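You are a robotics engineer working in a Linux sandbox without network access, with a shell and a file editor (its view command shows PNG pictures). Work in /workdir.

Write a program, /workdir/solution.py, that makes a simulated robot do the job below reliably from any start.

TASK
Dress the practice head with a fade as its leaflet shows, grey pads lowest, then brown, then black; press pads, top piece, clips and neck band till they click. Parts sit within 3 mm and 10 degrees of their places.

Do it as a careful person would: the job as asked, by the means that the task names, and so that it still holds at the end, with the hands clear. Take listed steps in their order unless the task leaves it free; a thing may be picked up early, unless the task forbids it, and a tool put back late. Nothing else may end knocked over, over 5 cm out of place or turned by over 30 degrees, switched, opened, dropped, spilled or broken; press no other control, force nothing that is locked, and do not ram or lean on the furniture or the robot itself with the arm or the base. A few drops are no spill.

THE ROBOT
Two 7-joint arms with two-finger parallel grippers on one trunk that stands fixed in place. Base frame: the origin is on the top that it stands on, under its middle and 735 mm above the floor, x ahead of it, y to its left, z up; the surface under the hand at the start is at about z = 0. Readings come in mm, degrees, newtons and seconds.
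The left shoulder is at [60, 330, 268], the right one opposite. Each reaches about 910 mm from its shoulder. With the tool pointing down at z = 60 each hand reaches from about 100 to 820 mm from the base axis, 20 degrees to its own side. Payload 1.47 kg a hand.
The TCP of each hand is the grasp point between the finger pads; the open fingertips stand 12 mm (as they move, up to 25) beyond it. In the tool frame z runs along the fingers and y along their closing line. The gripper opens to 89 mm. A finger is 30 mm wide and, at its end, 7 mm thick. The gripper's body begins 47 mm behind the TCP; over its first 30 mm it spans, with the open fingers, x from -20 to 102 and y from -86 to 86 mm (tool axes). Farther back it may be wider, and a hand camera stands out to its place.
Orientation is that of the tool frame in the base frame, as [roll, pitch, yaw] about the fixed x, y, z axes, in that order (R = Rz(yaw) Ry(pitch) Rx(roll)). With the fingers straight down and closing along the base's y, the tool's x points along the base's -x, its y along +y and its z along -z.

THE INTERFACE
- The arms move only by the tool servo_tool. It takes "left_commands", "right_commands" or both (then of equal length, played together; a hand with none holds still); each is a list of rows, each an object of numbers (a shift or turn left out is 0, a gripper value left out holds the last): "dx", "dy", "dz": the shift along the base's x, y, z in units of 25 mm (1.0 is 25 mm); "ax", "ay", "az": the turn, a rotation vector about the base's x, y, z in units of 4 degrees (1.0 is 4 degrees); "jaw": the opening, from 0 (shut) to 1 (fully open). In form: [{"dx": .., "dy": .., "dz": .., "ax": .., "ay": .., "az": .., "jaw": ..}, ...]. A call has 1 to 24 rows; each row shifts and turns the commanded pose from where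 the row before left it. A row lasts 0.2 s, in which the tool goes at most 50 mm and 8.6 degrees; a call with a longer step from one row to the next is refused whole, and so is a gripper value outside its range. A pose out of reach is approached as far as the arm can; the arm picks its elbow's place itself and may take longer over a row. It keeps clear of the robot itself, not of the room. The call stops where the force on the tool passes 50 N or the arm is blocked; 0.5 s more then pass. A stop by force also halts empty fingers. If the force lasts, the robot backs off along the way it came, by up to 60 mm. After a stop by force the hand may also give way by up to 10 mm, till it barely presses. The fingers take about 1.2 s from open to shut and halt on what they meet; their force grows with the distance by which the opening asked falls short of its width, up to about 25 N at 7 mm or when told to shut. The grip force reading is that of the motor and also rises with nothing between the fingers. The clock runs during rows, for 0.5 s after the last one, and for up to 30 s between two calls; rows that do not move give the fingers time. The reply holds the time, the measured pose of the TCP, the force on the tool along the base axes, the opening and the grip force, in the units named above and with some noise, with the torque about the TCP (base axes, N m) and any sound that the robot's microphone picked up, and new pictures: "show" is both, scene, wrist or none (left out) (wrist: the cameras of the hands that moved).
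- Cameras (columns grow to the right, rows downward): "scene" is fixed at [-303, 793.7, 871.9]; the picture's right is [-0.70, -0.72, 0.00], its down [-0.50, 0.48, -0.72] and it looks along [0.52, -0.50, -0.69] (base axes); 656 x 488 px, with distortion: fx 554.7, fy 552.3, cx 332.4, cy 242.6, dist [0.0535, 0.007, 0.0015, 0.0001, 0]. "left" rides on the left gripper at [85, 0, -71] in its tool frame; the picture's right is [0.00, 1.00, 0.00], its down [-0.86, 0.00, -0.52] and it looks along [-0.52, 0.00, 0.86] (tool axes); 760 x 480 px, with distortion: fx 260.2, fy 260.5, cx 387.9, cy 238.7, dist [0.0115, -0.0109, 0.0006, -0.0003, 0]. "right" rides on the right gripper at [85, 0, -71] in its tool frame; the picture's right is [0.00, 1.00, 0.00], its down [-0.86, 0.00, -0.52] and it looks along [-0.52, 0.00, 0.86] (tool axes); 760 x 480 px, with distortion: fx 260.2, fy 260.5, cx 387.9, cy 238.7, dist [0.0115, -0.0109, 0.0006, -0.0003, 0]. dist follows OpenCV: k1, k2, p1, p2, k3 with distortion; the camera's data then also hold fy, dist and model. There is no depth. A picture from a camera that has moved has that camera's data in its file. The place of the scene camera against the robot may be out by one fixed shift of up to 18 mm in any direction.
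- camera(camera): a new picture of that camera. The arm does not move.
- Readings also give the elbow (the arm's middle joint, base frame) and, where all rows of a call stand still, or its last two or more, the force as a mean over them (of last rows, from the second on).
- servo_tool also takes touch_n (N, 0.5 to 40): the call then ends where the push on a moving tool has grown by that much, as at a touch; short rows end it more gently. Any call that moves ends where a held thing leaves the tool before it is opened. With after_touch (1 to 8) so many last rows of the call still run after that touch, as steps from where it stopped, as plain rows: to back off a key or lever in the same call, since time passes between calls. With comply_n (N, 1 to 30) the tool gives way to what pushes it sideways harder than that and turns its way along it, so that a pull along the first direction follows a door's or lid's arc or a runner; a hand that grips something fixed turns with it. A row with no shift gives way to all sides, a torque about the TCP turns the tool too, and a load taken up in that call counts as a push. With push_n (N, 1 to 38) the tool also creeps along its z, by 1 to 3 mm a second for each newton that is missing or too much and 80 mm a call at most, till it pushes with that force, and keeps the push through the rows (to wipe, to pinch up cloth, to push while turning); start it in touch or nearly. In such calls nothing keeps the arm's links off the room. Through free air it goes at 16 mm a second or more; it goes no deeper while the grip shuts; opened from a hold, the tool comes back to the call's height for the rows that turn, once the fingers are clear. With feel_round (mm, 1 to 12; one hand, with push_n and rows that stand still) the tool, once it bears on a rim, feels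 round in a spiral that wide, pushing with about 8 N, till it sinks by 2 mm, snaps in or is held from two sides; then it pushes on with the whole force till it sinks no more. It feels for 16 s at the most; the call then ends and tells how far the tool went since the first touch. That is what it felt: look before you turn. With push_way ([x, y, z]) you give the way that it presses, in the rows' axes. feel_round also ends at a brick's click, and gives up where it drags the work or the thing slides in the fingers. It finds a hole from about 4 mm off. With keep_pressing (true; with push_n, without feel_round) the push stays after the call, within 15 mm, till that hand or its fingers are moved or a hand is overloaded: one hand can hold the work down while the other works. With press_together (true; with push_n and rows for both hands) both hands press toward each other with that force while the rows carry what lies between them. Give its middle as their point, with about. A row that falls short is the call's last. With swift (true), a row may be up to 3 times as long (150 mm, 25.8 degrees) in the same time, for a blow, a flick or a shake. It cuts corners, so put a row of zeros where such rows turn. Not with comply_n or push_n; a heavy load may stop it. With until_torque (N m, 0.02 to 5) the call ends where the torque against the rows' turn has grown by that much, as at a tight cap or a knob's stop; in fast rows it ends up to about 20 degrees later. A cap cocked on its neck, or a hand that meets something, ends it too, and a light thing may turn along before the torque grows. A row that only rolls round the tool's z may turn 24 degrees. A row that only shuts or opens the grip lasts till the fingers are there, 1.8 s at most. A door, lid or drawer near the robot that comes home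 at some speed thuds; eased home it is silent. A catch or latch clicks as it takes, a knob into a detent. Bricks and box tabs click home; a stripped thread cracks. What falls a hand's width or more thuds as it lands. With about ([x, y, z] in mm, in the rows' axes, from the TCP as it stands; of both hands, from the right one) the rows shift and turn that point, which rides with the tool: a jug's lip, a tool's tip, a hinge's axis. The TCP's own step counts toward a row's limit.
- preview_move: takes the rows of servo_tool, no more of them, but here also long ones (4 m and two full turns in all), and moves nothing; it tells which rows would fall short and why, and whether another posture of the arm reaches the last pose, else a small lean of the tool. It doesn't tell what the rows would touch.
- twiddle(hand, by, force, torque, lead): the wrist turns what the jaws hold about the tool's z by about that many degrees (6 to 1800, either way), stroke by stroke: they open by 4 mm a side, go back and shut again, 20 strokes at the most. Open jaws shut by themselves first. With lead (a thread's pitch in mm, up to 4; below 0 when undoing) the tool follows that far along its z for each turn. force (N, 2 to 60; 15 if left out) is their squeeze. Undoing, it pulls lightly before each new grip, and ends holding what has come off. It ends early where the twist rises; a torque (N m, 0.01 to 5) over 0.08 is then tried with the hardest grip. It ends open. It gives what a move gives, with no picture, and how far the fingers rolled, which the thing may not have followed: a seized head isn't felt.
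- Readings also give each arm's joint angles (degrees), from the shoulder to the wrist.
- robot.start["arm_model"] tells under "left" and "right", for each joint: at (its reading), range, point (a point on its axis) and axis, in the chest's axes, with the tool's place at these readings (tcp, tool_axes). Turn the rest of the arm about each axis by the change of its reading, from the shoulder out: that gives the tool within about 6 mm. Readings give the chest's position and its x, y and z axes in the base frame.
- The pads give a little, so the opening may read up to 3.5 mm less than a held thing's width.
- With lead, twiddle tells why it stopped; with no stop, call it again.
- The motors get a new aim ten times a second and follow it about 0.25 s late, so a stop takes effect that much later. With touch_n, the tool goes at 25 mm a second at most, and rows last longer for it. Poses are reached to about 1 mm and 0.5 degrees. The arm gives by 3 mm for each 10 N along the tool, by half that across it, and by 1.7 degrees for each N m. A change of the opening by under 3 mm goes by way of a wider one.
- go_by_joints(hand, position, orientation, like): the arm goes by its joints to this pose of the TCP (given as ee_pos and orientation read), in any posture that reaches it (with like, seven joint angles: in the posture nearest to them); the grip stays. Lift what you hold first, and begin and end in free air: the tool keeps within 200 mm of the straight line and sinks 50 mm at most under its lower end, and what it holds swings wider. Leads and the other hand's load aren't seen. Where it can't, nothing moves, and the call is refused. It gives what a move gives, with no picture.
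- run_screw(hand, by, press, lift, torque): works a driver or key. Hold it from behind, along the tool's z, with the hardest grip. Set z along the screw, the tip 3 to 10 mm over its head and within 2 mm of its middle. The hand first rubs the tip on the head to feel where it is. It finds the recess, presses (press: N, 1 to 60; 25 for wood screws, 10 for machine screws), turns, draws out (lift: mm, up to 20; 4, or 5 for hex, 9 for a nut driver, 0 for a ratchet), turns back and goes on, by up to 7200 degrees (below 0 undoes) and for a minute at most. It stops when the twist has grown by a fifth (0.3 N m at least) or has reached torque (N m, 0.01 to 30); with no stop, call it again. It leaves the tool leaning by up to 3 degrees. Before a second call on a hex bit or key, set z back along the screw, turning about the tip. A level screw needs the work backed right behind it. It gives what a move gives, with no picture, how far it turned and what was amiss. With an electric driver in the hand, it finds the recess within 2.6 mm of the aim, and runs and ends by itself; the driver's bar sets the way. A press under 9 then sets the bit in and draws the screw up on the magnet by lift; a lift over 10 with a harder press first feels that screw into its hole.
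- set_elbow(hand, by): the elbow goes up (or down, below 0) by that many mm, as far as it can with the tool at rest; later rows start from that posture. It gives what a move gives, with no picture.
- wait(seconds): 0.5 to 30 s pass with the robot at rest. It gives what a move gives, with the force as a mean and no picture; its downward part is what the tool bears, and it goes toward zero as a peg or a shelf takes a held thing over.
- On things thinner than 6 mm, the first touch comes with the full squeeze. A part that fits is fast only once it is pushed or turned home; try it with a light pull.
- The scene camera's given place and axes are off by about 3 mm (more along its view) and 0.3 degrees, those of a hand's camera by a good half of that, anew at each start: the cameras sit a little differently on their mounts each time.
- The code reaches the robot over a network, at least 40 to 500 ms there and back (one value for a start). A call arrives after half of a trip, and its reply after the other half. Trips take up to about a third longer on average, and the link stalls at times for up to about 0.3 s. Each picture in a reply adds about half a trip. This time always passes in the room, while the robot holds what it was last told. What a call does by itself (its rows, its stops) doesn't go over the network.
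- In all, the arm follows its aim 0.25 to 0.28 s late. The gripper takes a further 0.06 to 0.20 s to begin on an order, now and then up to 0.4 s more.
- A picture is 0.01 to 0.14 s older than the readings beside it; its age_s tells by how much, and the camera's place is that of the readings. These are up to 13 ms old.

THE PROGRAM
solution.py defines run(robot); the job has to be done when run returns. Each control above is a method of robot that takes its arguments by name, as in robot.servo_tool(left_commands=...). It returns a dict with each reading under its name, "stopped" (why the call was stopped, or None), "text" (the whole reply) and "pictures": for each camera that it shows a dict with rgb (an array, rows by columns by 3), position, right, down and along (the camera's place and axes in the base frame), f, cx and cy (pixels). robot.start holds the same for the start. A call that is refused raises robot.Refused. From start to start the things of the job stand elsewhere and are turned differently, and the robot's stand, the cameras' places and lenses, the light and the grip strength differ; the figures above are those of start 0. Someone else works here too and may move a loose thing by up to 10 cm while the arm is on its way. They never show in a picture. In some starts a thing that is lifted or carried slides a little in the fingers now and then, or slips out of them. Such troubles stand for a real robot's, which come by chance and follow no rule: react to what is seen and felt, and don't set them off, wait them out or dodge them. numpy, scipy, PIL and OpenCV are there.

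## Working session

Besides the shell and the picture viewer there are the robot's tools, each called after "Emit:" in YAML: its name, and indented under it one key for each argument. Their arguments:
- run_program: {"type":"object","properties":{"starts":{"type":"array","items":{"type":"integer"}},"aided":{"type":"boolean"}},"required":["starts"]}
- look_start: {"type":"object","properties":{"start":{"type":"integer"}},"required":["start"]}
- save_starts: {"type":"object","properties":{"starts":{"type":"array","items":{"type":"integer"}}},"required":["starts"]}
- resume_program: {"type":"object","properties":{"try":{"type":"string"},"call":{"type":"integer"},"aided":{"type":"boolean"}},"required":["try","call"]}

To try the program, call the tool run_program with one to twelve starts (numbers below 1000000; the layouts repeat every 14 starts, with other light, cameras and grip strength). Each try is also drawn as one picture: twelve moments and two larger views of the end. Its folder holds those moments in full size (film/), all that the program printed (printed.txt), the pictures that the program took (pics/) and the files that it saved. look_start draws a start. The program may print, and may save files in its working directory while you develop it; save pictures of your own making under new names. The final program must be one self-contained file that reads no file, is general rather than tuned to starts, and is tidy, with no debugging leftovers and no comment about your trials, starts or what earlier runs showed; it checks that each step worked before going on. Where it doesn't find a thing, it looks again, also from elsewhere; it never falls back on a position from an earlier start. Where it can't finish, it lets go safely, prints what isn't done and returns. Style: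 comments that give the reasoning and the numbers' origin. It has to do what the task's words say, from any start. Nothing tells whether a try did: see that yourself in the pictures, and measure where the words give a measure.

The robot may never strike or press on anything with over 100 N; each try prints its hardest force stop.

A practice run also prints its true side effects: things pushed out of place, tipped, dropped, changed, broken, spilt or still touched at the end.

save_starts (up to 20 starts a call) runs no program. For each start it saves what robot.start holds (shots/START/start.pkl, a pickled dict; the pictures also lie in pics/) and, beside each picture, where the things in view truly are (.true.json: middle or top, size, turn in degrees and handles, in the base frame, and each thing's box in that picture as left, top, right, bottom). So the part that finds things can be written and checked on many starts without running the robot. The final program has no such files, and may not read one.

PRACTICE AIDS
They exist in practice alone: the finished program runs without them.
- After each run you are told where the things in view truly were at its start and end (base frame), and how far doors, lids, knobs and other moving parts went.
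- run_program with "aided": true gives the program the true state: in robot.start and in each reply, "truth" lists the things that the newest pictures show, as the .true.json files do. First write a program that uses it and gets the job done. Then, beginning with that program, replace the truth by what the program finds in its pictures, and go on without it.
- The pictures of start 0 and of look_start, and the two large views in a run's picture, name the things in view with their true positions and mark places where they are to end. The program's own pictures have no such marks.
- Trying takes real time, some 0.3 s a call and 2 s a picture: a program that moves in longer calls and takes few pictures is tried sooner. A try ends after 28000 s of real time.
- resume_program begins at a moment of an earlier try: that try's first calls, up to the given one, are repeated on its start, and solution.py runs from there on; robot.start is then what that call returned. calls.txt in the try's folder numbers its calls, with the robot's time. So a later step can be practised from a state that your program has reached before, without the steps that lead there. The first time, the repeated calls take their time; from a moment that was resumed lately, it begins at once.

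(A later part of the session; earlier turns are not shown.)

```bash
cd /workdir && cat prog/80_plan.py prog/65_room.py prog/25_parts.py
```

```text
# ------------------------------------------------------------------------------ choosing grasps

LIFT = 90.0  # from a part on the table back to where the approach to it begins
STAND_OFF = 60.0  # likewise from its place on the head
SHOVE = 65.0  # a push by a pad's length frees a part from whatever it leans on


def line_of(pose, way, length):
    """Poses along a straight line from a pose."""
    return [shift(*np.multiply(way, d)) @ pose for d in np.linspace(0, length, 5)]


def gaze(target, distance, yaw, pitch):
    """The tool pose whose camera looks at a target; at a pitch of 31 it looks straight down."""
    axes = turn("z", yaw) @ turn("y", pitch) @ DOWN
    return shift(*(target - carry(axes @ MOUNT, [0, 0, distance]))) @ axes


def space_for(balls, poses, room, part):
    """How near balls on the tool come to anything but this part, as it passes these poses."""
    centres = np.array([carry(pose, balls[:, :3]) for pose in poses])
    return (room.distance(centres, part) - balls[:, 3]).min()


def table_station(hand, part, tool, grasp):
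    """Where the arm stands to take or put down a part with this tool pose, as Planner.station."""
    poses, room = line_of(tool, -tool[:3, 2], LIFT), hand.room
    if space_for(hand_balls(grasp.opening), poses, room, part) < 0:
        return None
    spare = min(space_for(tip_balls(grasp.opening), poses, room, part),
                space_for(part.kind.balls_at(inverse(tool) @ part.pose), poses[1:], room, part))
    found = hand.station(poses, grasp.opening, part) if spare > -2 else None
    tight = 2 * max(5 - spare, 0)
    return found and found._replace(merit=found.merit - tight, merits=found.merits - tight)


def head_station(hand, seat, held, gap):
    """Where the arm stands to press on a part that lies at `held` in the tool frame."""
    seat = hand.head @ seat
    return hand.station(line_of(seat @ inverse(held), seat[:3, 2], STAND_OFF), gap + 8, "head")


Way = collections.namedtuple("Way", "merit hand grasp goal", defaults=[None])
Pick = collections.namedtuple("Pick", "merit risk hand grasp goal part pose station")


def mountings(hands, kind, seat):
    """The ways in which a part can be pressed on, the best first."""
    stations = ((hand, grasp, head_station(hand, seat, inverse(grasp.tool), grasp.width))
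                for hand in hands if hand.head is not None for grasp in kind.grasps if grasp.mounts)
    return sorted((Way(station.merit - grasp.cost, hand, grasp, station)
                   for hand, grasp, station in stations if station), key=lambda way: -way.merit)


def picks(ways, parts):
    """The ways to take one of these parts, the best first. Each is worked out only when none that
    is already known can be better."""
    def bound(way, part):
        # A part that this hand has already measured is preferred, so the choice settles.
        merit = way.merit - 8 * (part.measured_by is not way.hand)
        goal = way.hand.arm.frames(way.goal.joints)[0, 7, :3, 3] if way.goal else part.place
        return merit, peril([part.place + [0, 0, LIFT], goal])

    known = []
    for way, part in sorted(itertools.product(ways, parts), key=lambda pair: -np.subtract(*bound(*pair))):
        merit, risk = bound(way, part)
        while known and known[-1].merit >= merit - risk:
            yield known.pop()
        for end in (0, 180) if part.kind.symmetric else (0,):
            pose = part.pose @ turn("z", end) @ way.grasp.squaring
            if station := table_station(way.hand, part, pose @ way.grasp.tool, way.grasp):
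                known.append(Pick(merit - risk + station.merit, risk, *way[1:], part, pose, station))
        known.sort(key=lambda pick: pick.merit)
    yield from known[::-1]


def direct_pick(ways, parts):
    """The best way to take one of these parts and carry it low to its place, or None."""
    best = None
    for pick in itertools.islice(picks(ways, parts), 10):
        least = best.merit if best else -np.inf
        if pick.merit < least + 3:
            break
        rest, grasp = pick.merit + pick.risk - pick.station.merit - pick.goal.merit, pick.grasp
        load = np.r_[tip_balls(grasp.width), pick.part.kind.balls_at(inverse(grasp.tool))]
        if haul := pick.hand.haul(pick.station, pick.goal, grasp.width, load, pick.part, least - rest):
            best = pick._replace(merit=rest + haul.merit,
                                 station=pick.station._replace(joints=haul.postures[0]))
    return best


def any_pick(hands, parts):
    """The best way to get one of these parts off its place by whatever grasp, or None."""
    for choice in (lambda kind: kind.grasps, Kind.makeshifts):
        found = [next(picks([Way(-grasp.cost, hand, grasp) for grasp in choice(part.kind)
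                             for hand in hands], [part]), None) for part in parts]
        if any(found):
            return max(filter(None, found), key=lambda pick: pick.merit)
    return None


def meeting(giver, kind, held):
    """How the other hand can take a part that lies at `held` in this one: its grasp, and the
    postures of both arms. They meet between their columns, above the head and the leaflet."""
    def fingers_apart(grasp):
        mine, theirs = tip_balls(giver.gap), tip_balls(grasp.width)
        gaps = norm(mine[:, None, :3] - carry(held @ grasp.tool, theirs[:, :3]), axis=-1)
        return (gaps - mine[:, 3:] - theirs[:, 3]).min() > 1

    # The deepest grasps come last in a kind's list.
    ways = [grasp for grasp in kind.grasps if grasp.lean == 0 and fingers_apart(grasp)][-2:]
    across, best = -90 * np.sign(giver.arm.base[1, 3]), (-np.inf, None)
    for grasp, x, yaw, roll in itertools.product(ways, (340, 420), (-25, 0, 25), range(15, 360, 45)):
        # Both hands point down by the same angle.
        dip = 90 - np.degrees(np.arccos(np.clip((held @ grasp.tool)[2, 2], -1, 1))) / 2
        tool = shift(x, 0, 350) @ turn("z", across + yaw) @ turn("y", 90 + dip) @ turn("z", roll)
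        giving = giver.station(line_of(tool, -tool[:3, 2], STAND_OFF)[::-1], giver.gap + 20)
        if giving and giving.merit > best[0]:
            tool = tool @ held @ grasp.tool
            taking = giver.other.station(line_of(tool, -tool[:3, 2], LIFT), grasp.opening,
                                         other=giving.joints)
            if taking and giving.merit + taking.merit > best[0]:
                best = (giving.merit + taking.merit, (grasp, giving.joints, taking.joints))
    if not best[1]:
        raise OutOfReach(f"the hands can't meet to turn the {kind.title} over")
    print("  meeting", round(best[0]), best[1][0].width, best[1][1:])  #DEV
    return best[1]


def free_space(room, kind, spots, ignore=None):
    """How much room there is to spare for a part of this kind and a hand, at each spot."""
    return np.min([room.distance(spots, ignore) - norm((kind.high - kind.low)[:2]) / 2 - 10,
                   room.distance(spots + [0, 0, 130], ignore) - 90,  # for the gripper's body
                   norm(abs(spots[:, :2]) - [60, 330], axis=1) - 180,  # off the arms' own feet
                   room.inside(spots) - 90], 0)


def free_spots(room, kind):
    """Places on the table where a part can be put down, the best first."""
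    spots = Grid((140, -600), (580, 800), 20).at(15).reshape(-1, 3)
    space = free_space(room, kind, spots)
    # Spots between the arms come first, as both can reach them.
    merit = np.where(space > 0, np.minimum(space, 50) - abs(spots[:, 1]) / 15, -np.inf)
    while np.isfinite(merit.max()):
        spot = spots[merit.argmax()]
        merit[norm(spots - spot, axis=1) < 70] = -np.inf
        yield spot


def sweep(hands, part):
    """How shut fingers can push a part toward more room: the hand, its posture above the part,
    and its tool poses before and after the push."""
    room, frames = hands[0].room, turn("z", np.arange(0, 360, 20))
    space = free_space(room, part.kind, part.place + SHOVE * frames[:, :3, 1], part)
    # Fingers that hang over the part topple it if it stands on an edge.
    for overhang, frame in itertools.product((30, 0), frames[np.argsort(-space)[:10]]):
        way = frame[:3, 1]
        behind = ((part.pieces - part.place) @ way).min() - 15 - overhang / 3
        spot = shift(*part.place[:2], 3 + overhang / 10) @ frame @ shift(y=behind)
        for lean, yaw, hand in itertools.product((0, 30, -30, 50, 65), (0, 180), hands):
            first = Grasp(0, spot @ turn("x", -overhang), yaw, lean).tool
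            poses = line_of(first, way, SHOVE + 10)[::-1] + line_of(first, -first[:3, 2], LIFT)
            if space_for(np.r_[tip_balls(0), hand_balls(0)], poses, room, part) > 0:
                if station := hand.station(poses, 0, part):
                    return hand, station.joints, first, poses[0]
    raise OutOfReach(f"no hand can push the {part.kind.title} into the open")


# ------------------------------------------------------------------------------------ the room

class Part:
    """A loose part and where it was last seen."""

    def __init__(self, kind, pose, trust=0.0):
        self.kind, self.pose = kind, pose
        self.overlap = -1.0  # of its silhouette with its colour, 0.7 to 0.9 for a true part
        self.fit = 0.0  # the share of its outline that lay on edges
        self.lead = 0.0  # by how much that was more than with the part turned end for end
        self.trust = trust  # all that, together with how near and how fully it was seen
        self.measured_by = None  # the hand that has had a close look at it

    @property
    def place(self):
        return carry(self.pose, self.kind.middle)

    @property
    def pieces(self):
        return carry(self.pose, self.kind.pieces)

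    def distance(self, points):
        return box_distance(carry(inverse(self.pose), points), self.kind.low, self.kind.high)


def head_distance(points):
    """Distance from the head with its hair and its stand, for points in the head's frame."""
    skull = carry(inverse(SKULL), points)
    ear = np.stack([points[..., 0], abs(points[..., 1]), points[..., 2]], -1)
    return np.min([
        norm(skull, axis=-1) - SKULL_RADIUS,
        np.maximum(norm(skull - [0, 0, 9], axis=-1) - 103, skull[..., 0] + 30),  # pads
        np.maximum(norm(skull, axis=-1) - 103, 76 - skull @ [-0.26, 0, 0.97]),  # top piece
        norm(skull - [25, 0, -45], axis=-1) - 62,  # jaw
        np.maximum(rod_distance(skull, (0, 0, 0), (0, 0, -140)) - 50, -137 - skull[..., 2]),  # neck
        rod_distance(ear, (0, 82, 100), (28, 80, 112)) - 20,
        rod_distance(points, (-147, 0, 0), (-147, 0, 88)) - 13,  # post
        box_distance(points, (-178, -52, 0), (-93, 52, 9))], 0)  # foot plate


def leaflet_distance(points):
    depth, half, height = LEAFLET_FACE
    face = (points[..., 2] * depth - points[..., 0] * height) / np.hypot(depth, height)
    return np.maximum(face, box_distance(points, (0, -half, 0), (LEAFLET_DEPTH, half, height)))


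def mast_distance(points):
    """Distance from the robot's camera mast: its foot, sloping plate, pole and top."""
    plate = carry(turn("y", -14) @ shift(-73, 0, -109), points)
    return np.min([rod_distance(points, (0, 0, 0), (0, 0, 60)) - 52,
                   box_distance(plate, (-215, -28, -26), (3, 28, 3)),
                   rod_distance(points, (-10, 0, 120), (-230, 0, 1000)) - 25,
                   rod_distance(points, (-230, 0, 900), (-100, 0, 900)) - 110], 0)


class Room:
    """What the arms have to keep clear of, apart from the table and each other."""

    def __init__(self):
        self.head = self.leaflet = None
        self.parts = []
        self.fallen = {}  # where a part of a kind was lost; only such kinds may lie overturned
        self.unchecked = []  # those of these places that haven't been looked at since
        self.snaps = 0  # how many were heard in all
        self.fast = 0  # how many parts are latched on the head

    def listen(self, reply):
        """A part snaps as it latches and pops as it comes loose."""
        sounds = " ".join(re.findall(r"heard: (.*)", reply.get("text", "")))
        snaps = len(re.findall(r"snap|click", sounds))
        self.snaps += snaps
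        self.fast += snaps - sounds.count("pop")

    def lose(self, kind, place):
        self.fallen[kind.name] = place * [1, 1, 0]
        self.unchecked.append(self.fallen[kind.name])

    def inside(self, points):
        """How far points lie inside the edges of our stretch of the table."""
        x, y, _ = np.moveaxis(carry(inverse(self.head), points), -1, 0)
        return np.min([x - TABLE_X[0], TABLE_X[1] - x, y - NEXT_JOB, TABLE_LEFT - y], 0)

    def fixed_distance(self, points):
        gaps = [mast_distance(points)]
        if self.head is not None:
            local = carry(inverse(self.head), points)
            gaps += [head_distance(local), TABLE_X[1] + 10 - local[..., 0],  # the wall
                     box_distance(local, (100, -2000, 0), (400, NEXT_JOB, 280)),
                     box_distance(local, (-250, -2000, 0), (400, NEXT_JOB - 20, 70))]
        if self.leaflet is not None:
            gaps.append(leaflet_distance(carry(inverse(self.leaflet), points)) - 3)
        else:
            gaps.append(points[..., 2] - LEAFLET_FACE[2] + 300 * (points[..., 0] < 160))
        return np.min(gaps, 0)

    def distance(self, points, ignore=None):
        """`ignore` is what the hand works on: a loose part, or "head" for its tufts and clips."""
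        gaps = self.fixed_distance(points)
        if self.head is not None and ignore != "head":
            crown = carry(inverse(self.head @ STUD_FRAMES[-1]), points)
            gaps = np.minimum(gaps, box_distance(crown, (-29, -26, 0), (29, 16, 45)))
        low = points[..., 2] < 150
        others = [part.distance(points[low]) for part in self.parts if part is not ignore]
        gaps[low] = np.min([gaps[low], *others], 0)
        return gaps


def cells(lattice):
    """The convex pieces between the rows and columns of a two-layer lattice of points."""
    rows, columns = lattice.shape[:2]
    return np.array([lattice[i:i + 2, j:j + 2].reshape(8, 3)
                     for i in range(rows - 1) for j in range(columns - 1)])


def shell(directions, thickness, flare):
    """A patch of hair that lies on the skull in these directions from its middle; its top is
    its underside, raised and scaled by `flare`."""
    under = directions / norm(directions, axis=-1, keepdims=True) * 90.5 - [0, 0, SKULL_RADIUS]
    return cells(np.stack([under, under * flare + [0, 0, thickness]], 2))


def direction(latitude, longitude, stud):
    """A direction from the skull's middle, in the frame of the middle stud at latitude `stud`."""
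    return carry(inverse(on_skull(stud, 0, 0)), on_skull(latitude, longitude, 1)[:3, 3])


def pad_pieces(colour, thickness, flare):
    """A pad fills its cell of the studs' grid, with straight edges from corner to corner."""
    row = ROWS[colour]
    lower, upper = (np.linspace(direction(row + lat, 18, row), direction(row + lat, -18, row), 7)
                    for lat in (-12.5, 12.5))
    return shell(np.linspace(lower, upper, 5), thickness, flare)


TUFTS = {"orange": shift(-20.3, -0.4, 32.7), "pink": shift(20.3, -0.4, 32.7)}  # the clips' places


def top_pieces():
    corners = np.array([direction(42.8, lon, CROWN) for lon in (55.9, 17.9, -17.9, -55.9)])
    back = np.array([np.interp(np.linspace(0, 3, 10), range(4), c) for c in corners.T]).T
    front = np.linspace([-0.357, 0.592, 0.723], [0.357, 0.592, 0.723], 10)
    tufts = [carry(tuft, box((-4.5, 4.5), (-16, 16), (-22, -1))) for tuft in TUFTS.values()]
    return np.concatenate([shell(np.linspace(back, front, 8), 9.5, (1.11, 1.095, 0.8)), tufts])


def clip_pieces():
    pieces = [box((-8.4, 8.4), (-20.7, 20.7), (0, 2.3))]
    for side in (-1, 1):
        wing, teeth = side * np.array([4.4, 6.4]), side * np.array([5.9, 8.4])
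        pieces.append(np.r_[box(wing, (-17, 17), [2.3]), box(wing, (-10, 10), [16])])
        pieces += [box(teeth, (y - 2.2, y + 2.2), (-12.6, 0)) for y in np.linspace(-18, 18, 5)]
    return np.array(pieces)


def band_pieces():
    angle = np.radians(np.linspace(-94.3, 94.3, 17))[:, None, None]
    radius, y = np.array([47.8, 52.6]), np.array([[-12.6], [12.6]])
    return cells(np.stack(np.broadcast_arrays(radius * np.sin(angle), y,
                                              radius * np.cos(angle) - 48), -1))


class Grasp:
    """A way to hold a part: the fingers come down the z of the frame `spot` till their tips are
    level with it, and close on `width`. The hand is turned by `yaw` about that z and leans by
    `lean` about its closing line. It may come `askew`: the closing fingers then turn the part."""

    def __init__(self, width, spot, yaw, lean, mounts=False, askew=0):
        self.width, self.spot, self.yaw, self.lean, self.askew = width, spot, yaw, lean, askew
        self.squaring = spot @ turn("z", askew) @ inverse(spot)
        self.cost = 0.6 * abs(lean) + abs(askew)
        self.mounts = mounts  # False: good only to move the part across the table
        # A leaning finger holds with its lower corner, so that is brought nearer to the spot.
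        pivot = np.clip(0.4 * lean, -9, 9)
        dip = (15 - abs(pivot)) * abs(np.sin(np.radians(lean)))
        self.tool = (spot @ shift(z=dip) @ turn("z", yaw) @ turn("y", lean)
                     @ shift(x=-pivot) @ DOWN @ shift(z=-tip_length(width)))
        self.opening = np.clip(width + 14 + 0.7 * abs(askew), 28, OPEN)


def grasps(width, spot, closing, mounting_lean=-1):
    """All grasps that close along one of a spot's axes, "x" or "y"."""
    return [Grasp(width, spot, yaw + 90 * (closing == "x"), lean, abs(lean) <= mounting_lean)
            for lean in (0, 12, -12, 24, -24, 36, -36, 50) for yaw in (0, 180)]


class Kind:
    """A kind of part. Its frame lies where it meets its stud or tuft: z outward, y toward the
    crown. On the table it rests tilted by `tilt` about its x."""

    def __init__(self, name, pieces, tilt, symmetric, ways):
        self.name, self.pieces, self.symmetric, self.grasps = name, pieces, symmetric, ways
        self.colour = "black" if name == "top" else name
        self.title = {"top": "top piece", "band": "neck band"}.get(
            name, name + (" pad" if name in ROWS else " clip"))
        self.lying = shift(z=-carry(turn("x", tilt), pieces)[..., 2].min()) @ turn("x", tilt)
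        self.low, self.high = pieces.min((0, 1)), pieces.max((0, 1))
        self.middle = (self.low + self.high) / 2
        self.upright, self.turned = self, np.eye(4)
        # For the planner: one 10 mm ball for each 16 mm cube that holds the middle of a piece.
        middles = pieces.mean(1)
        cube = np.unique(np.round(middles / 16), axis=0, return_inverse=True)[1].ravel()
        self.balls = np.array([[*middles[cube == k].mean(0), 10] for k in range(cube.max() + 1)])

    def makeshifts(self):
        """Many more grasps, for a part that lies where none of the usual ones fits."""
        return [Grasp(usual.width, usual.spot, usual.yaw, lean, askew=askew)
                for usual in self.grasps if usual.lean == 0
                for lean in range(-60, 67, 6) for askew in (0, 12, -12, 24, -24)]

    def balls_at(self, pose):
        return np.c_[carry(pose, self.balls[:, :3]), self.balls[:, 3]]

    def lying_at(self, place, yaw):
        """The part's pose when it lies on the table with its middle over a place."""
        pose = turn("z", yaw) @ self.lying
        return shift(*(place[:2] - carry(pose, self.middle)[:2])) @ pose

    def overturned(self, turned, tilt, symmetric, ways):
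        """The kind as it may lie after a fall, in a frame whose z is up again."""
        other = Kind(self.name, carry(turned, self.pieces), tilt, symmetric, ways)
        other.upright, other.turned = self, turned
        other.colour += " back" * (self.colour in ROWS)
        return other


# Pads are put on held across their rows, where only the thinner row below is in the fingers'
# way: the tips stay about level with that row's top. Likewise the band's stay above the neck.
KINDS = {kind.name: kind for kind in (
    Kind("grey", pad_pieces("grey", 9.3, (1.03, 1.025, 1.35)), 1.3, False,
         grasps(43, shift(0, -2, -1), "y", 36) + grasps(58, shift(0, -2, -1.5), "x")),
    Kind("brown", pad_pieces("brown", 13.2, (1.08, 1.07, 1.1)), 0, True,
         grasps(47, shift(z=7), "y", 12) + grasps(47, shift(), "y") + grasps(63, shift(z=-1), "x")),
    Kind("black", pad_pieces("black", 15.3, (1.145, 1.065, 1.05)), -1.3, False,
         grasps(48.5, shift(0, 2, 10.5), "y", 0) + grasps(48.5, shift(0, 2, 1), "y")
         + grasps(62, shift(y=2), "x")),
    Kind("top", top_pieces(), 6.4, False, grasps(50, shift(z=17), "x", 36)),
    *(Kind(name, clip_pieces(), 0, True,
           grasps(17, shift(z=-5), "x", 36) + grasps(42, shift(z=-6), "y")) for name in TUFTS),
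    Kind("band", band_pieces(), 0, True,
         grasps(26, shift(z=0.5), "y", 12) + grasps(26, shift(z=-8), "y")))}
NECK = on_skull(0, 0, 48.5) @ shift(y=-108.3)  # the band's place


def overturned_kinds():
    """The parts on their backs, and the clips and the band on their sides too."""
    def across(width, spots):
        return [grasp for spot in spots for grasp in grasps(width, spot, "y")]

    over = turn("y", 180)
    for name in ROWS:
        pad = KINDS[name]
        spot = shift(0, pad.middle[1], 3 - pad.high[2])
        yield pad.overturned(over, 0, pad.symmetric, grasps(pad.grasps[0].width, spot, "y")
                             + grasps(pad.grasps[-1].width, spot, "x"))
    # The top piece stands on its tufts or tips onto its front. It is too wide for the fingers, so
    # they take it by a side of its rim.
    rims = [over @ shift(z=-SKULL_RADIUS) @ turn("z", side) @ turn("x", -25) @ shift(z=95.5)
            @ turn("x", -90) for side in (-90, 90)]
    for tilt in (0, -38):
        yield KINDS["top"].overturned(over, tilt, False, across(20, rims))
    for name in TUFTS:
        yield KINDS[name].overturned(over, 0, True, across(42, [shift(z=-6)]))
        yield KINDS[name].overturned(turn("y", 90), 0, False, across(42, [shift(-3, 0, -5)]))
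    # The band is taken off its middle, which is left for the other hand.
    sides = [shift(0, 48, -8) @ turn("z", side) @ shift(y=-50.2) for side in (-60, 60)]
    yield KINDS["band"].overturned(turn("x", 90), 0, False, across(7, sides))
    yield KINDS["band"].overturned(over, 0, True, across(26, [shift(38, 0, 5)]))


OVERTURNED = list(overturned_kinds())
```

```bash
cd /workdir && cat prog/10_geometry.py prog/20_shapes.py prog/30_camera.py prog/78_held.py; cat src/rec.py; cat dev.py
```

```text
"""Dress the practice head: nine hair pads, the top piece, two claw clips and the neck band.

The hand cameras find the head by its studs and the parts by their outlines. Each part is then
picked up, looked at in the fingers, carried along a path checked against the head, the leaflet
and the robot itself, and pressed on till the microphone hears it snap.

Lengths are in mm, angles in degrees, forces in N; a pose is a 4 x 4 matrix in the base frame.
"""
import collections
import functools
import itertools
import re

import cv2
import numpy as np
from scipy.ndimage import gaussian_filter1d
from scipy.spatial.distance import cdist
from scipy.spatial.transform import Rotation

norm = np.linalg.norm
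HANDS = ("left", "right")


# ------------------------------------------------------------------------------------ geometry

def shift(x=0.0, y=0.0, z=0.0):
    pose = np.eye(4)
    pose[:3, 3] = x, y, z
    return pose


def turn(axis, degrees):
    """The turn about "x", "y" or "z"; an array of angles gives an array of poses."""
    angle = np.radians(degrees)
    i, j = {"x": (1, 2), "y": (2, 0), "z": (0, 1)}[axis]
    pose = np.zeros(np.shape(angle) + (4, 4)) + np.eye(4)
    pose[..., i, i] = pose[..., j, j] = np.cos(angle)
    pose[..., j, i] = np.sin(angle)
    pose[..., i, j] = -np.sin(angle)
    return pose


def nudge(six):
    """The pose of a shift and a rotation vector."""
    pose = shift(*six[:3])
    pose[:3, :3] = cv2.Rodrigues(np.radians(np.asarray(six[3:6], float)))[0]
    return pose


def six_of(pose):
    return np.r_[pose[:3, 3], Rotation.from_matrix(pose[:3, :3]).as_rotvec(degrees=True)]


def inverse(pose):
    return np.linalg.inv(pose)


def carry(pose, points):
    return np.asarray(points, float) @ pose[:3, :3].T + pose[:3, 3]


def apart(a, b):
    """The distance and the angle between two poses."""
    six = six_of(inverse(a) @ b)
    return norm(six[:3]), norm(six[3:])


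def heading(pose):
    return np.degrees(np.arctan2(pose[1, 0], pose[0, 0]))


def box(xs, ys, zs):
    return np.array(list(itertools.product(xs, ys, zs)), float)


def box_distance(points, low, high):
    """Signed distance from an axis-parallel box."""
    out = np.maximum(np.subtract(low, points), np.subtract(points, high))
    return norm(np.maximum(out, 0), axis=-1) + np.minimum(out.max(-1), 0)


def rod_distance(points, a, b):
    """Distance from the line segment a-b."""
    a, way = np.asarray(a, float), np.subtract(b, a)
    along = np.clip((points - a) @ way / (way @ way), 0, 1)
    return norm(points - a - along[..., None] * way, axis=-1)


DOWN = turn("y", 180)  # the tool's axes with the fingers straight down


# -------------------------------------------------------------------------------------- shapes
# The kit's dimensions, measured by triangulation. A shape is an array of convex pieces of eight
# corners each.

# The head's frame lies on the table under the middle of the skull, x toward the crown. The skull
# is a ball, bowed forward on a neck that is bolted to the table.
SKULL_RADIUS = 89.0
SKULL = shift(z=134.0) @ turn("y", 68.0)  # z runs from the neck to the crown
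ROWS = {"grey": -26.5, "brown": 0.0, "black": 27.0}  # the studs' latitudes
COLUMNS = (37.6, 0.0, -37.6)  # and longitudes
CROWN = 63.7  # the latitude of the top piece's stud


def on_skull(latitude, longitude, radius=SKULL_RADIUS):
    """A frame on the skull: z outward, y toward the crown."""
    return (SKULL @ turn("z", -90 - longitude) @ turn("x", 90 - latitude) @ shift(z=radius))


STUD_FRAMES = [on_skull(lat, lon) for lat in ROWS.values() for lon in COLUMNS] + [on_skull(CROWN, 0)]
STUD = box((-5.6, 5.6), (-5.6, 5.6), (-0.8, 6.4))

# The leaflet stands like a tent. Its frame lies in the middle of its front edge, x to the back.
LEAFLET_FACE = (140.0, 210.0, 265.0)  # the face's upper left corner
LEAFLET_DEPTH = 193.0
# The workplace in the head's frame: the table's edges, and where another job's things begin.
TABLE_X, TABLE_LEFT, NEXT_JOB = (-445.0, 345.0), 608.0, -590.0

OPEN = 89.0  # the fingers' widest gap


def tip_length(gap):
    """How far the fingertips stand beyond the TCP: they swing on 55 mm links, from 12 mm when
    open to 25 mm at a gap of 18."""
    return np.sqrt(55.0 ** 2 - (gap / 2 - 9) ** 2) - 30.0


def gripper_pieces(gap):
    """What the hand camera sees of its own gripper, in the tool frame."""
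    tip, inner = tip_length(gap), gap / 2
    pieces = [box((-30, 33), (-54, 54), (-66, -46))]
    for side in (-1, 1):
        pieces += [box((-16, 16), side * np.array([inner, inner + 7.5]), (tip - 40, tip)),
                   box((-9, 9), side * np.array([inner + 5, inner + 13]), (tip - 44, tip - 9)),
                   box((-15, 15), side * np.array([inner, inner + 20]), (tip - 62, tip - 37)),
                   box((-12, 12), side * np.array([inner + 8, inner + 48]), (tip - 76, tip - 48))]
    return np.array(pieces)


# ------------------------------------------------------------------------------------ pictures

# A hand camera in its tool frame, from the robot's data; columns: right, down, along, place.
MOUNT = np.array([[0, -0.856, -0.517, 85], [1, 0, 0, 0], [0, -0.517, 0.856, -71], [0, 0, 0, 1.0]])


class View:
    """A picture with its camera; `skew` is how the camera truly sits against its given place."""

    def __init__(self, picture, skew=np.eye(4), gap=None, arms=None):
        self.rgb = np.asarray(picture["rgb"], np.float32)
        self.focal = np.array([picture["f"], picture.get("fy", picture["f"])])
        self.middle = np.array([picture["cx"], picture["cy"]])
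        self.dist = np.array(picture.get("dist", np.zeros(5)), float)
        self.given = shift(*picture["position"])
        axes = np.column_stack([picture["right"], picture["down"], picture["along"]])
        self.given[:3, :3] = Rotation.from_matrix(axes).as_matrix()
        self.pose = self.given @ skew
        self.tool = self.given @ inverse(MOUNT)
        self.gap, self.arms = gap, arms  # the fingers' opening, and balls round the arms

    @property
    def place(self):
        return self.pose[:3, 3]

    def tones(self):
        """Log lightness, warmth (red over blue) and rose (both over green): a change of the light
        only adds a constant to each."""
        mix = np.float32([[1 / 3, 1, 0.5], [1 / 3, 0, -1], [1 / 3, -1, 0.5]])
        return np.log(self.rgb + 12) @ mix

    def slope(self):
        """How fast the tones change at each pixel."""
        tones = blur(self.tones, 0.5) * np.float32([1, 0.7, 1])
        return norm(np.gradient(tones, axis=(0, 1)), axis=(0, 3))

    def detail(self):
        """The lightness without its shading and without most of the camera's grain."""
        return blur(self.tones[..., 0], 0.6) - blur(self.tones[..., 0], 1.6)

    def project(self, points, pose=None):
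        local = carry(inverse(self.pose if pose is None else pose), points)
        # Points behind the camera or far off its axis are kept outside the picture: the
        # distortion polynomial would fold them back into it.
        xy = local[..., :2] / np.maximum(local[..., 2:], 1e-3)
        xy = xy / np.maximum(1, norm(xy, axis=-1, keepdims=True) / 2.0)
        x, y = xy[..., 0], xy[..., 1]
        k1, k2, p1, p2, k3 = self.dist
        rr = x * x + y * y
        radial = 1 + rr * (k1 + rr * (k2 + rr * k3))
        bent = np.stack([x * radial + 2 * p1 * x * y + p2 * (rr + 2 * x * x),
                         y * radial + 2 * p2 * x * y + p1 * (rr + 2 * y * y)], -1)
        return bent * self.focal + self.middle

    def rays(self, pixels):
        """The unit directions in which these pixels look."""
        flat = (np.asarray(pixels, float).reshape(-1, 1, 2) - self.middle) / self.focal
        flat = cv2.undistortPoints(flat, np.eye(3), self.dist)[:, 0]
        ways = np.c_[flat, np.ones(len(flat))] @ self.pose[:3, :3].T
        return ways / norm(ways, axis=1, keepdims=True)

    def at_height(self, pixel, height):
        way = self.rays(pixel)[0]
        return self.place + way * (height - self.place[2]) / way[2]

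    def shadow(self, pieces, grow=0):
        """The mask of the pixels that these convex pieces cover."""
        mask = np.zeros(self.rgb.shape[:2], np.uint8)
        for piece in pieces:
            if carry(inverse(self.pose), piece)[:, 2].max() > 0:
                hull = cv2.convexHull(np.round(self.project(piece)).astype(np.int32))
                cv2.fillConvexPoly(mask, hull, 1)
        return cv2.dilate(mask, disc(grow)) if grow else mask

    def own_hand(self, grow=3):
        """The pixels that the camera's own gripper covers."""
        pieces = [] if self.gap is None else carry(self.tool, gripper_pieces(self.gap))
        return self.shadow(pieces, grow)


def disc(radius):
    return cv2.getStructuringElement(cv2.MORPH_ELLIPSE, (2 * radius + 1,) * 2)


def blur(image, sigma):
    return cv2.GaussianBlur(image, (0, 0), sigma)


def sample(image, pixels, outside=0):
    pixels = np.asarray(pixels, np.float32)
    return cv2.remap(image, pixels[..., 0], pixels[..., 1], cv2.INTER_LINEAR,
                     borderValue=(outside,) * 3)


class Grid:
    """A map of a level rectangle: rows run along the base's x, columns along its y."""

    def __init__(self, low, high, step):
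        self.low, self.step = np.array(low, float), step
        self.xy = np.stack(np.meshgrid(np.arange(low[0], high[0], step),
                                       np.arange(low[1], high[1], step), indexing="ij"), -1)
        self.shape = self.xy.shape[:2]

    def at(self, height):
        return np.dstack([self.xy, np.full(self.shape, float(height))])


# ----------------------------------------------------------------------- a part in the fingers

class Hold:
    """A part in a hand. The first picture is taken as it is grasped, while its pose is known;
    later ones are compared with that to see how far it has slid."""

    HALF, PLAY = 10, 32  # half a patch's width and how far it is looked for, in pixels

    def __init__(self, kind, grasp, pose, view):
        self.kind, self.grasp, self.view = kind, grasp, view
        self.first = self.pose = pose  # in the tool frame
        self.slide = np.zeros(6)  # from the one to the other
        self.touched_early = False  # on its way down to the table

    def patches(self, now):
        """Points on the part's outline and on its face, in the tool frame, each with a map of how
        well the patch round it matches the new picture nearby."""
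        before, pieces = self.view, carry(self.first, self.kind.pieces)
        mask = before.shadow(carry(before.tool, pieces), 3) & (1 - before.own_hand(2))
        # An edge may be light on dark in one picture and dark on light in the next.
        marks = [(point, "slope") for point in outline(before, pieces, before.tool, 10)[0]]
        if self.kind.colour in ROWS:
            middle = carry(self.first, [0, 0, -SKULL_RADIUS])
            marks += [(top, "detail") for top in pieces[:, 1::2].mean(1)
                      if (top - middle) @ (MOUNT[:3, 3] - top) > 0]
        elif self.kind.name in TUFTS:
            # The fingers hide a clip's sides, but not its ends and those of its steel spring.
            ends = np.r_[box([0], (-19, 19), [2.3]), box([0], (-15, -13, 13, 15), [5])]
            marks += [(end, "slope") for end in carry(self.first, ends)]
        for point, look in marks:
            def cut(image, half):
                return cv2.getRectSubPix(image.astype(np.float32), (2 * half + 1,) * 2,
                                         tuple(before.project(carry(before.tool, point))))

            counted = np.round(cut(mask, self.HALF))
            if counted.mean() > 0.45:
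                yield point, np.nan_to_num(cv2.matchTemplate(
                    cut(getattr(now, look), self.HALF + self.PLAY),
                    cut(getattr(before, look), self.HALF), cv2.TM_CCOEFF_NORMED, mask=counted))

    def update(self, now):
        """Follow the part in a new picture: its patches vote on how it has moved."""
        found = list(self.patches(now))
        if not found:
            return
        points, maps = map(np.array, zip(*found))
        pixels = now.project(carry(now.tool, points))
        pivot = np.array([0, 0, tip_length(self.grasp.width) - 4])
        # Between the fingers a part can slide and pivot, and a pad also rolls on its sloping
        # sides. The smallest move that explains the picture is taken; the more so for a clip,
        # which shows few patches and is held by the fingers' whole width.
        spread = np.array([4, 0.7, 4.5, 3, 7, 2.5])
        doubt = 0.012 * np.array([1, 3, 1, 3, 3, 3]) if self.kind.name in TUFTS else 0.004

        def votes(slides):
            turns = Rotation.from_rotvec(slides[:, 3:], degrees=True).as_matrix()
            moved = (turns @ (points - pivot).T).transpose(2, 0, 1) + pivot + slides[:, :3]
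            steps = now.project(carry(now.tool, moved)) - pixels[:, None] + self.PLAY
            likeness = [sample(image, step[None])[0] for image, step in zip(maps, steps)]
            return np.mean(likeness, 0) - norm(slides * doubt, axis=1)

        random, best = np.random.default_rng(0), np.tile(self.slide, (40, 1))
        for reach in (1, 1, 1, 0.5, 0.3, 0.2, 0.12, 0.07, 0.04, 0.02):
            slides = np.r_[best, np.repeat(best, 100, 0) + random.normal(0, reach * spread, (4000, 6))]
            best = slides[np.argsort(-votes(slides))[:40]]
        # Along the camera's line of sight the pose is unsure by a millimetre or two, so it is
        # only changed for a move that clearly shows.
        new, old = votes(np.array([best[0], self.slide]))
        self.dev = (best[0], new, old, len(points))  #DEV
        if old < 0.2 or new > old + 0.06: print("  slid", *[np.round(x, 2) for x in self.dev], now.tag)  #DEV
        if new > max(old + 0.06, 0.2):
            self.slide = best[0]
            self.pose = shift(*pivot) @ nudge(self.slide) @ shift(*-pivot) @ self.first


import pickle,sys,time
np.set_printoptions(precision=1,suppress=True,linewidth=200)
NAMES={'stubble pad':'grey','short hair pad':'brown','long hair pad':'black','top hair piece':'top','orange claw clip':'orange','pink claw clip':'pink','neck band':'band'}
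CENTRE={'grey':(0,-1.9,2.4),'brown':(0,0,4.6),'black':(0,1.9,7),'top':(0,17.4,4.6),'orange':(0,0,1.7),'pink':(0,0,1.7),'band':(0,0,-23.6)}
_print=print
def print(*a):
    with open('trace.txt','a') as f: _print(*a,file=f)
    if str(a[0]).startswith(('Setback','Stopping','Not put','The ','A part','CRASH')): _print(*a)
def kname(k): return k.name+{1:'',0:'/side',-1:'/over'}[round(k.turned[2,2])]+'T'*bool(k.lying[2,2]<.9)
def dev_error(view,p):
    T=[t for t in (view.truth or []) if NAMES.get(t['name'])==p.kind.name]
    if not T: return ''
    c=carry(p.pose@p.kind.turned,CENTRE[p.kind.name]); t=min(T,key=lambda t:norm(t['centre']-c))
    return 'ERR %s %.0f'%(((c-t['centre'])@p.pose[:3,:3])[:2],wrap(heading(p.pose)-t['yaw']))
def st(h,seat,tag):
    if not h.hold: return
    e=six_of(inverse(seat)@h.pose@h.hold.pose)
    print(f'    {tag} p={e[:3]} F={h.force@seat[:3,:3]} gap={h.gap}')
REC=[]
class Recorder:
    def __init__(s,robot): s.robot=robot; s.start=robot.start; s.Refused=robot.Refused; s.log=[]; s.n=0; s.goes=[]; s.meets=[]; REC.append(s)
    def __getattr__(s,name):
        def call(**kw):
            if name=='go_by_joints':
                h=s.job.hands[kw['hand']=='right']; G=dict(hand=h.name,a=h.joints,b=np.array(kw['like'])*h.arm.sign,other=h.other.joints,gap=h.gap,hold=h.hold and h.hold.kind.name,got=None,n=s.n+1); s.goes.append(G)
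            try:
                r=getattr(s.robot,name)(**kw); s.n+=1
                if name=='go_by_joints': G.update(got=np.array(r[h.name+'_joint angles'])*h.arm.sign,dt=r['time']-h.time)
                if name=='servo_tool' and 'would meet' in r['text']:
                    h=s.job.hands['right_commands' in kw]; s.meets.append(dict(hand=h.name,q=np.array(r[h.name+'_joint angles'])*h.arm.sign,other=h.other.joints,gap=r[h.name+'_finger_gap'],why=r['text'].split('would meet')[1][:18]))
            except s.Refused as e: s.n+=1; print('    REFUSED',s.n,name,str(e)[:300],np.round(kw.get('like',0)),np.round(kw.get('position',0))); raise
            ex=' | '.join(x[:200] for x in r.get('text','').split('\n') if x and not x.startswith(('left_','right_','chest','time','left joints','right joints','head pan')) and 'changed by as much as was asked' not in x and x!='heard: snap' and not x.startswith('stops so far'))
            if ex and (name!='camera' or 'heard' in ex): print('    #',s.n,name,ex[:400])
            return r
        return call
    def keep(s,hand,view,reply):
        P=dict(reply['pictures'][hand.name]); f=sys._getframe(2); names=[]
        while f and len(names)<3: names.append(f.f_code.co_name); f=f.f_back
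        tag='%03d_%s'%(s.n,names[2] if names[1]=='look_at' else names[1] if s.n else hand.name); room=hand.room
        P.update(name=tag,hand=hand.name,truth=reply.get('truth'),gap=hand.gap,skew=hand.skew,head=room.head,own_head=hand.head,leaflet=room.leaflet,arms=view.arms,parts=[(kname(p.kind),p.pose) for p in room.parts],step=len(s.job.done),fallen=dict(room.fallen),hold=hand.hold and (kname(hand.hold.kind),hand.hold.first,hand.hold.pose,hand.hold.view.tag),joints=[h.joints for h in s.job.hands])
        cv2.imwrite(tag+'.png',P.pop('rgb')[...,::-1]); s.log.append(P); pickle.dump(s.log,open('log.pkl','wb')); view.truth=reply.get('truth'); view.tag=tag
        return view
_run=run
def run(robot):
    try: _run(robot)
    except Exception:
        import traceback; print('CRASH',traceback.format_exc()[-1200:])
    pickle.dump((REC[-1].goes,REC[-1].meets),open('goes.pkl','wb'))
from devlib import *
import pickle,time,geo
from scipy.optimize import least_squares
np.set_printoptions(precision=2,suppress=True,linewidth=200)
def outline_ix(view,W,spacing=2.):
    """outline with linear weights on flattened corners"""
    # trick: recover (piece,a,b,share) by tagging
    flat=view.project(W); origin,far=flat.min((0,1))-3,flat.max((0,1))+3; zoom=4.
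    mask=np.zeros(np.ceil((far-origin)*zoom).astype(int)[::-1],np.uint8); edges=[]
    for index,corners in enumerate(flat):
        hull=cv2.convexHull(corners.astype(np.float32),returnPoints=False).ravel()
        cv2.fillConvexPoly(mask,np.round((corners[hull]-origin)*zoom).astype(np.int32),1)
        edges.append(np.c_[np.full(len(hull),index),hull,np.roll(hull,-1)])
    piece,a,b=np.concatenate(edges).T; way=flat[piece,b]-flat[piece,a]; ends=np.cumsum(norm(way,axis=1)); marks=np.arange(spacing/2,ends[-1],spacing); edge=np.searchsorted(ends,marks)
    piece,a,b,way=piece[edge],a[edge],b[edge],way[edge]; length=norm(way,axis=1,keepdims=True); share=1-(ends[edge]-marks)[:,None]/length; normals=way[:,::-1]*[1,-1]/length
    beyond=np.round((flat[piece,a]+share*way-origin)*zoom+1.8*normals).astype(int); free=mask[beyond[:,1],beyond[:,0]]==0
    piece,a,b,share=piece[free],a[free],b[free],share[free]
    return (lambda W:W[piece,a]*(1-share)+W[piece,b]*share),normals[free]
def shapefit(V,model,x,find,spread,Ls=(7,5,4,3,3,3)):
    """model(x,i)->world pieces for view i"""
    x=np.array(x,float); x0=x.copy()
    for L in Ls:
        O=[]
        for i,v in enumerate(V):
            W=model(x,i); g,n=outline_ix(v,W); uv=v.project(g(W)); t=find(v,uv,n,L); ok=np.isfinite(t)&(sample(v.own_hand(),uv[None],1)[0]==0); O.append((i,v,g,ok,uv+n*t[:,None],n))
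        res=lambda d:np.concatenate([((v.project(g(model(x0+d,i)))-q)*n).sum(1)[ok] for i,v,g,ok,q,n in O])
        x=x0+adjust(res,x-x0,np.array(spread,float),L/6)
    print(x,'med',np.median(abs(res(x-x0))).round(2)); return x,O
def crop(v,pts,extra=None,sz=420,gamma=.6,margin=20,text=None):
    c=(pts.min(0)+pts.max(0))/2; S=sz/(np.ptp(pts,axis=0).max()+margin)
    M=np.array([[S,0,sz/2-c[0]*S],[0,S,sz/2-c[1]*S]]); im=cv2.warpAffine(v.rgb[...,::-1].copy(),M,(sz,sz),flags=cv2.INTER_CUBIC); im=(255*(im.clip(0,255)/255)**gamma).astype(np.uint8)
    for u in pts: cv2.circle(im,tuple(np.round(M@[*u,1]).astype(int).tolist()),1 if sz>250 else 0,(0,0,255),-1)
    if extra is not None:
        for u in extra: cv2.circle(im,tuple(np.round(M@[*u,1]).astype(int).tolist()),0,(0,255,0),-1)
    if text: cv2.putText(im,text,(3,12),0,.4,(0,255,255),1)
    return im
def sheet(ims,cols=4,out='v/a.jpg'):
    ims=list(ims)
    while len(ims)%cols: ims.append(ims[0]*0)
    cv2.imwrite(out,np.vstack([np.hstack(ims[i:i+cols]) for i in range(0,len(ims),cols)]))
def cells(G): return np.array([G[i:i+2,j:j+2].reshape(8,3) for i in range(G.shape[0]-1) for j in range(G.shape[1]-1)])
NAMES={'stubble pad':'grey','short hair pad':'brown','long hair pad':'black','top hair piece':'top','orange claw clip':'orange','pink claw clip':'pink','neck band':'band'}
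def truth_part(t):
    k=KINDS[NAMES[t['name']]]; p=turn('z',t['yaw'])@k.lying; c=carry(p,(k.low+k.high)/2)
    return Part(k,shift(t['centre'][0]-c[0],t['centre'][1]-c[1])@p)
def mkview(P,skew=None):
    v=View(P,P['skew'] if skew is None else skew,P['gap']); v.P=P; return v
CENTRE={'grey':(0,-1.9,2.4),'brown':(0,0,4.6),'black':(0,1.9,7),'top':(0,17.4,4.6),'orange':(0,0,1.7),'pink':(0,0,1.7),'band':(0,0,-23.6)}
def truth_part(t):
    k=KINDS[NAMES[t['name']]]; p=turn('z',t['yaw'])@k.lying; c=carry(p,CENTRE[k.name])
    return Part(k,shift(t['centre'][0]-c[0],t['centre'][1]-c[1])@p)
def arms_of(s,gap=88):
    out=[]
    for h in HANDS:
        a=Arm(s,h); c,r=a.balls(np.array(s[h+'_joint angles'])*a.sign,hand_balls(gap)); out.append(np.c_[c[0],r])
    return out
def err(p,truth):
    T=[truth_part(t) for t in truth if NAMES.get(t['name'])==p.kind.name]
    if not T: return np.full(3,999.)
    t=min(T,key=lambda t:norm(t.pose[:3,3]-p.pose[:3,3])); e=carry(inverse(t.pose),p.pose[:3,3]); a=wrap(heading(p.pose)-heading(t.pose))
    if p.kind.symmetric: a=wrap(2*a)/2
    return np.r_[e[:2],a]
import glob
def run_dir(n): return glob.glob('/workdir/runs/%03d_start%s'%(int(str(n).split('.')[0]),(str(n)+'.*').split('.')[1]))[0]
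def views(n,only=''):
    d=run_dir(n); out={}
    for P in pickle.load(open(d+'/log.pkl','rb')):
        if re.search(only,P['name']):
            P['rgb']=cv2.imread(f"{d}/{P['name']}.png")[...,::-1].copy(); v=View(P,P['skew'],P['gap'],P['arms']); v.P=P; v.tag=P['name']; out[P['name']]=v
    return out
def room_of(v):
    r=Room(); r.head,r.leaflet=v.P['head'],v.P['leaflet']; r.parts=[Part(ALL[n],p) for n,p in v.P['parts']]; r.fallen=v.P.get('fallen',{}); return r
def drawn(u,kind,pose,sz=250,text=None,margin=20):
    return crop(u,u.project(carry(pose,outline(u,kind.pieces,pose,3)[0])),sz=sz,text=text or u.tag,margin=margin)
def planners(v,k=0):
    s=pickle.load(open(f'/workdir/shots/{k}/start.pkl','rb')); room=room_of(v); H=[Planner(s,n,room) for n in HANDS]; H[0].other,H[1].other=H[1],H[0]
    for h,q in zip(H,v.P['joints']): h.joints=q; h.head=room.head; h.gap=88
    return room,H
def tkind(t):
    n=NAMES[t['name']]; a=t.get('tilt',0)
    if a<30: return KINDS[n]
    K=[k for k in OVERTURNED if k.name==n and abs(np.degrees(np.arccos((k.lying@k.turned)[2,2].clip(-1,1)))-a)<15]
    return K[0] if K else None
def kname(k): return k.name+{1:'',0:'/side',-1:'/over'}[round(k.turned[2,2])]+'T'*bool(k.lying[2,2]<.9) if k else 'odd'
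def judge(p,truth):
    c=carry(p.pose@p.kind.turned,CENTRE[p.kind.name]); T=[t for t in truth if t['name'] in NAMES]
    if not T: return None,999,0
    t=min(T,key=lambda t:norm((t['centre']-c)[:2])); return tkind(t),norm((t['centre']-c)[:2]),t
ALL={kname(k):k for k in [*KINDS.values(),*OVERTURNED]}
```

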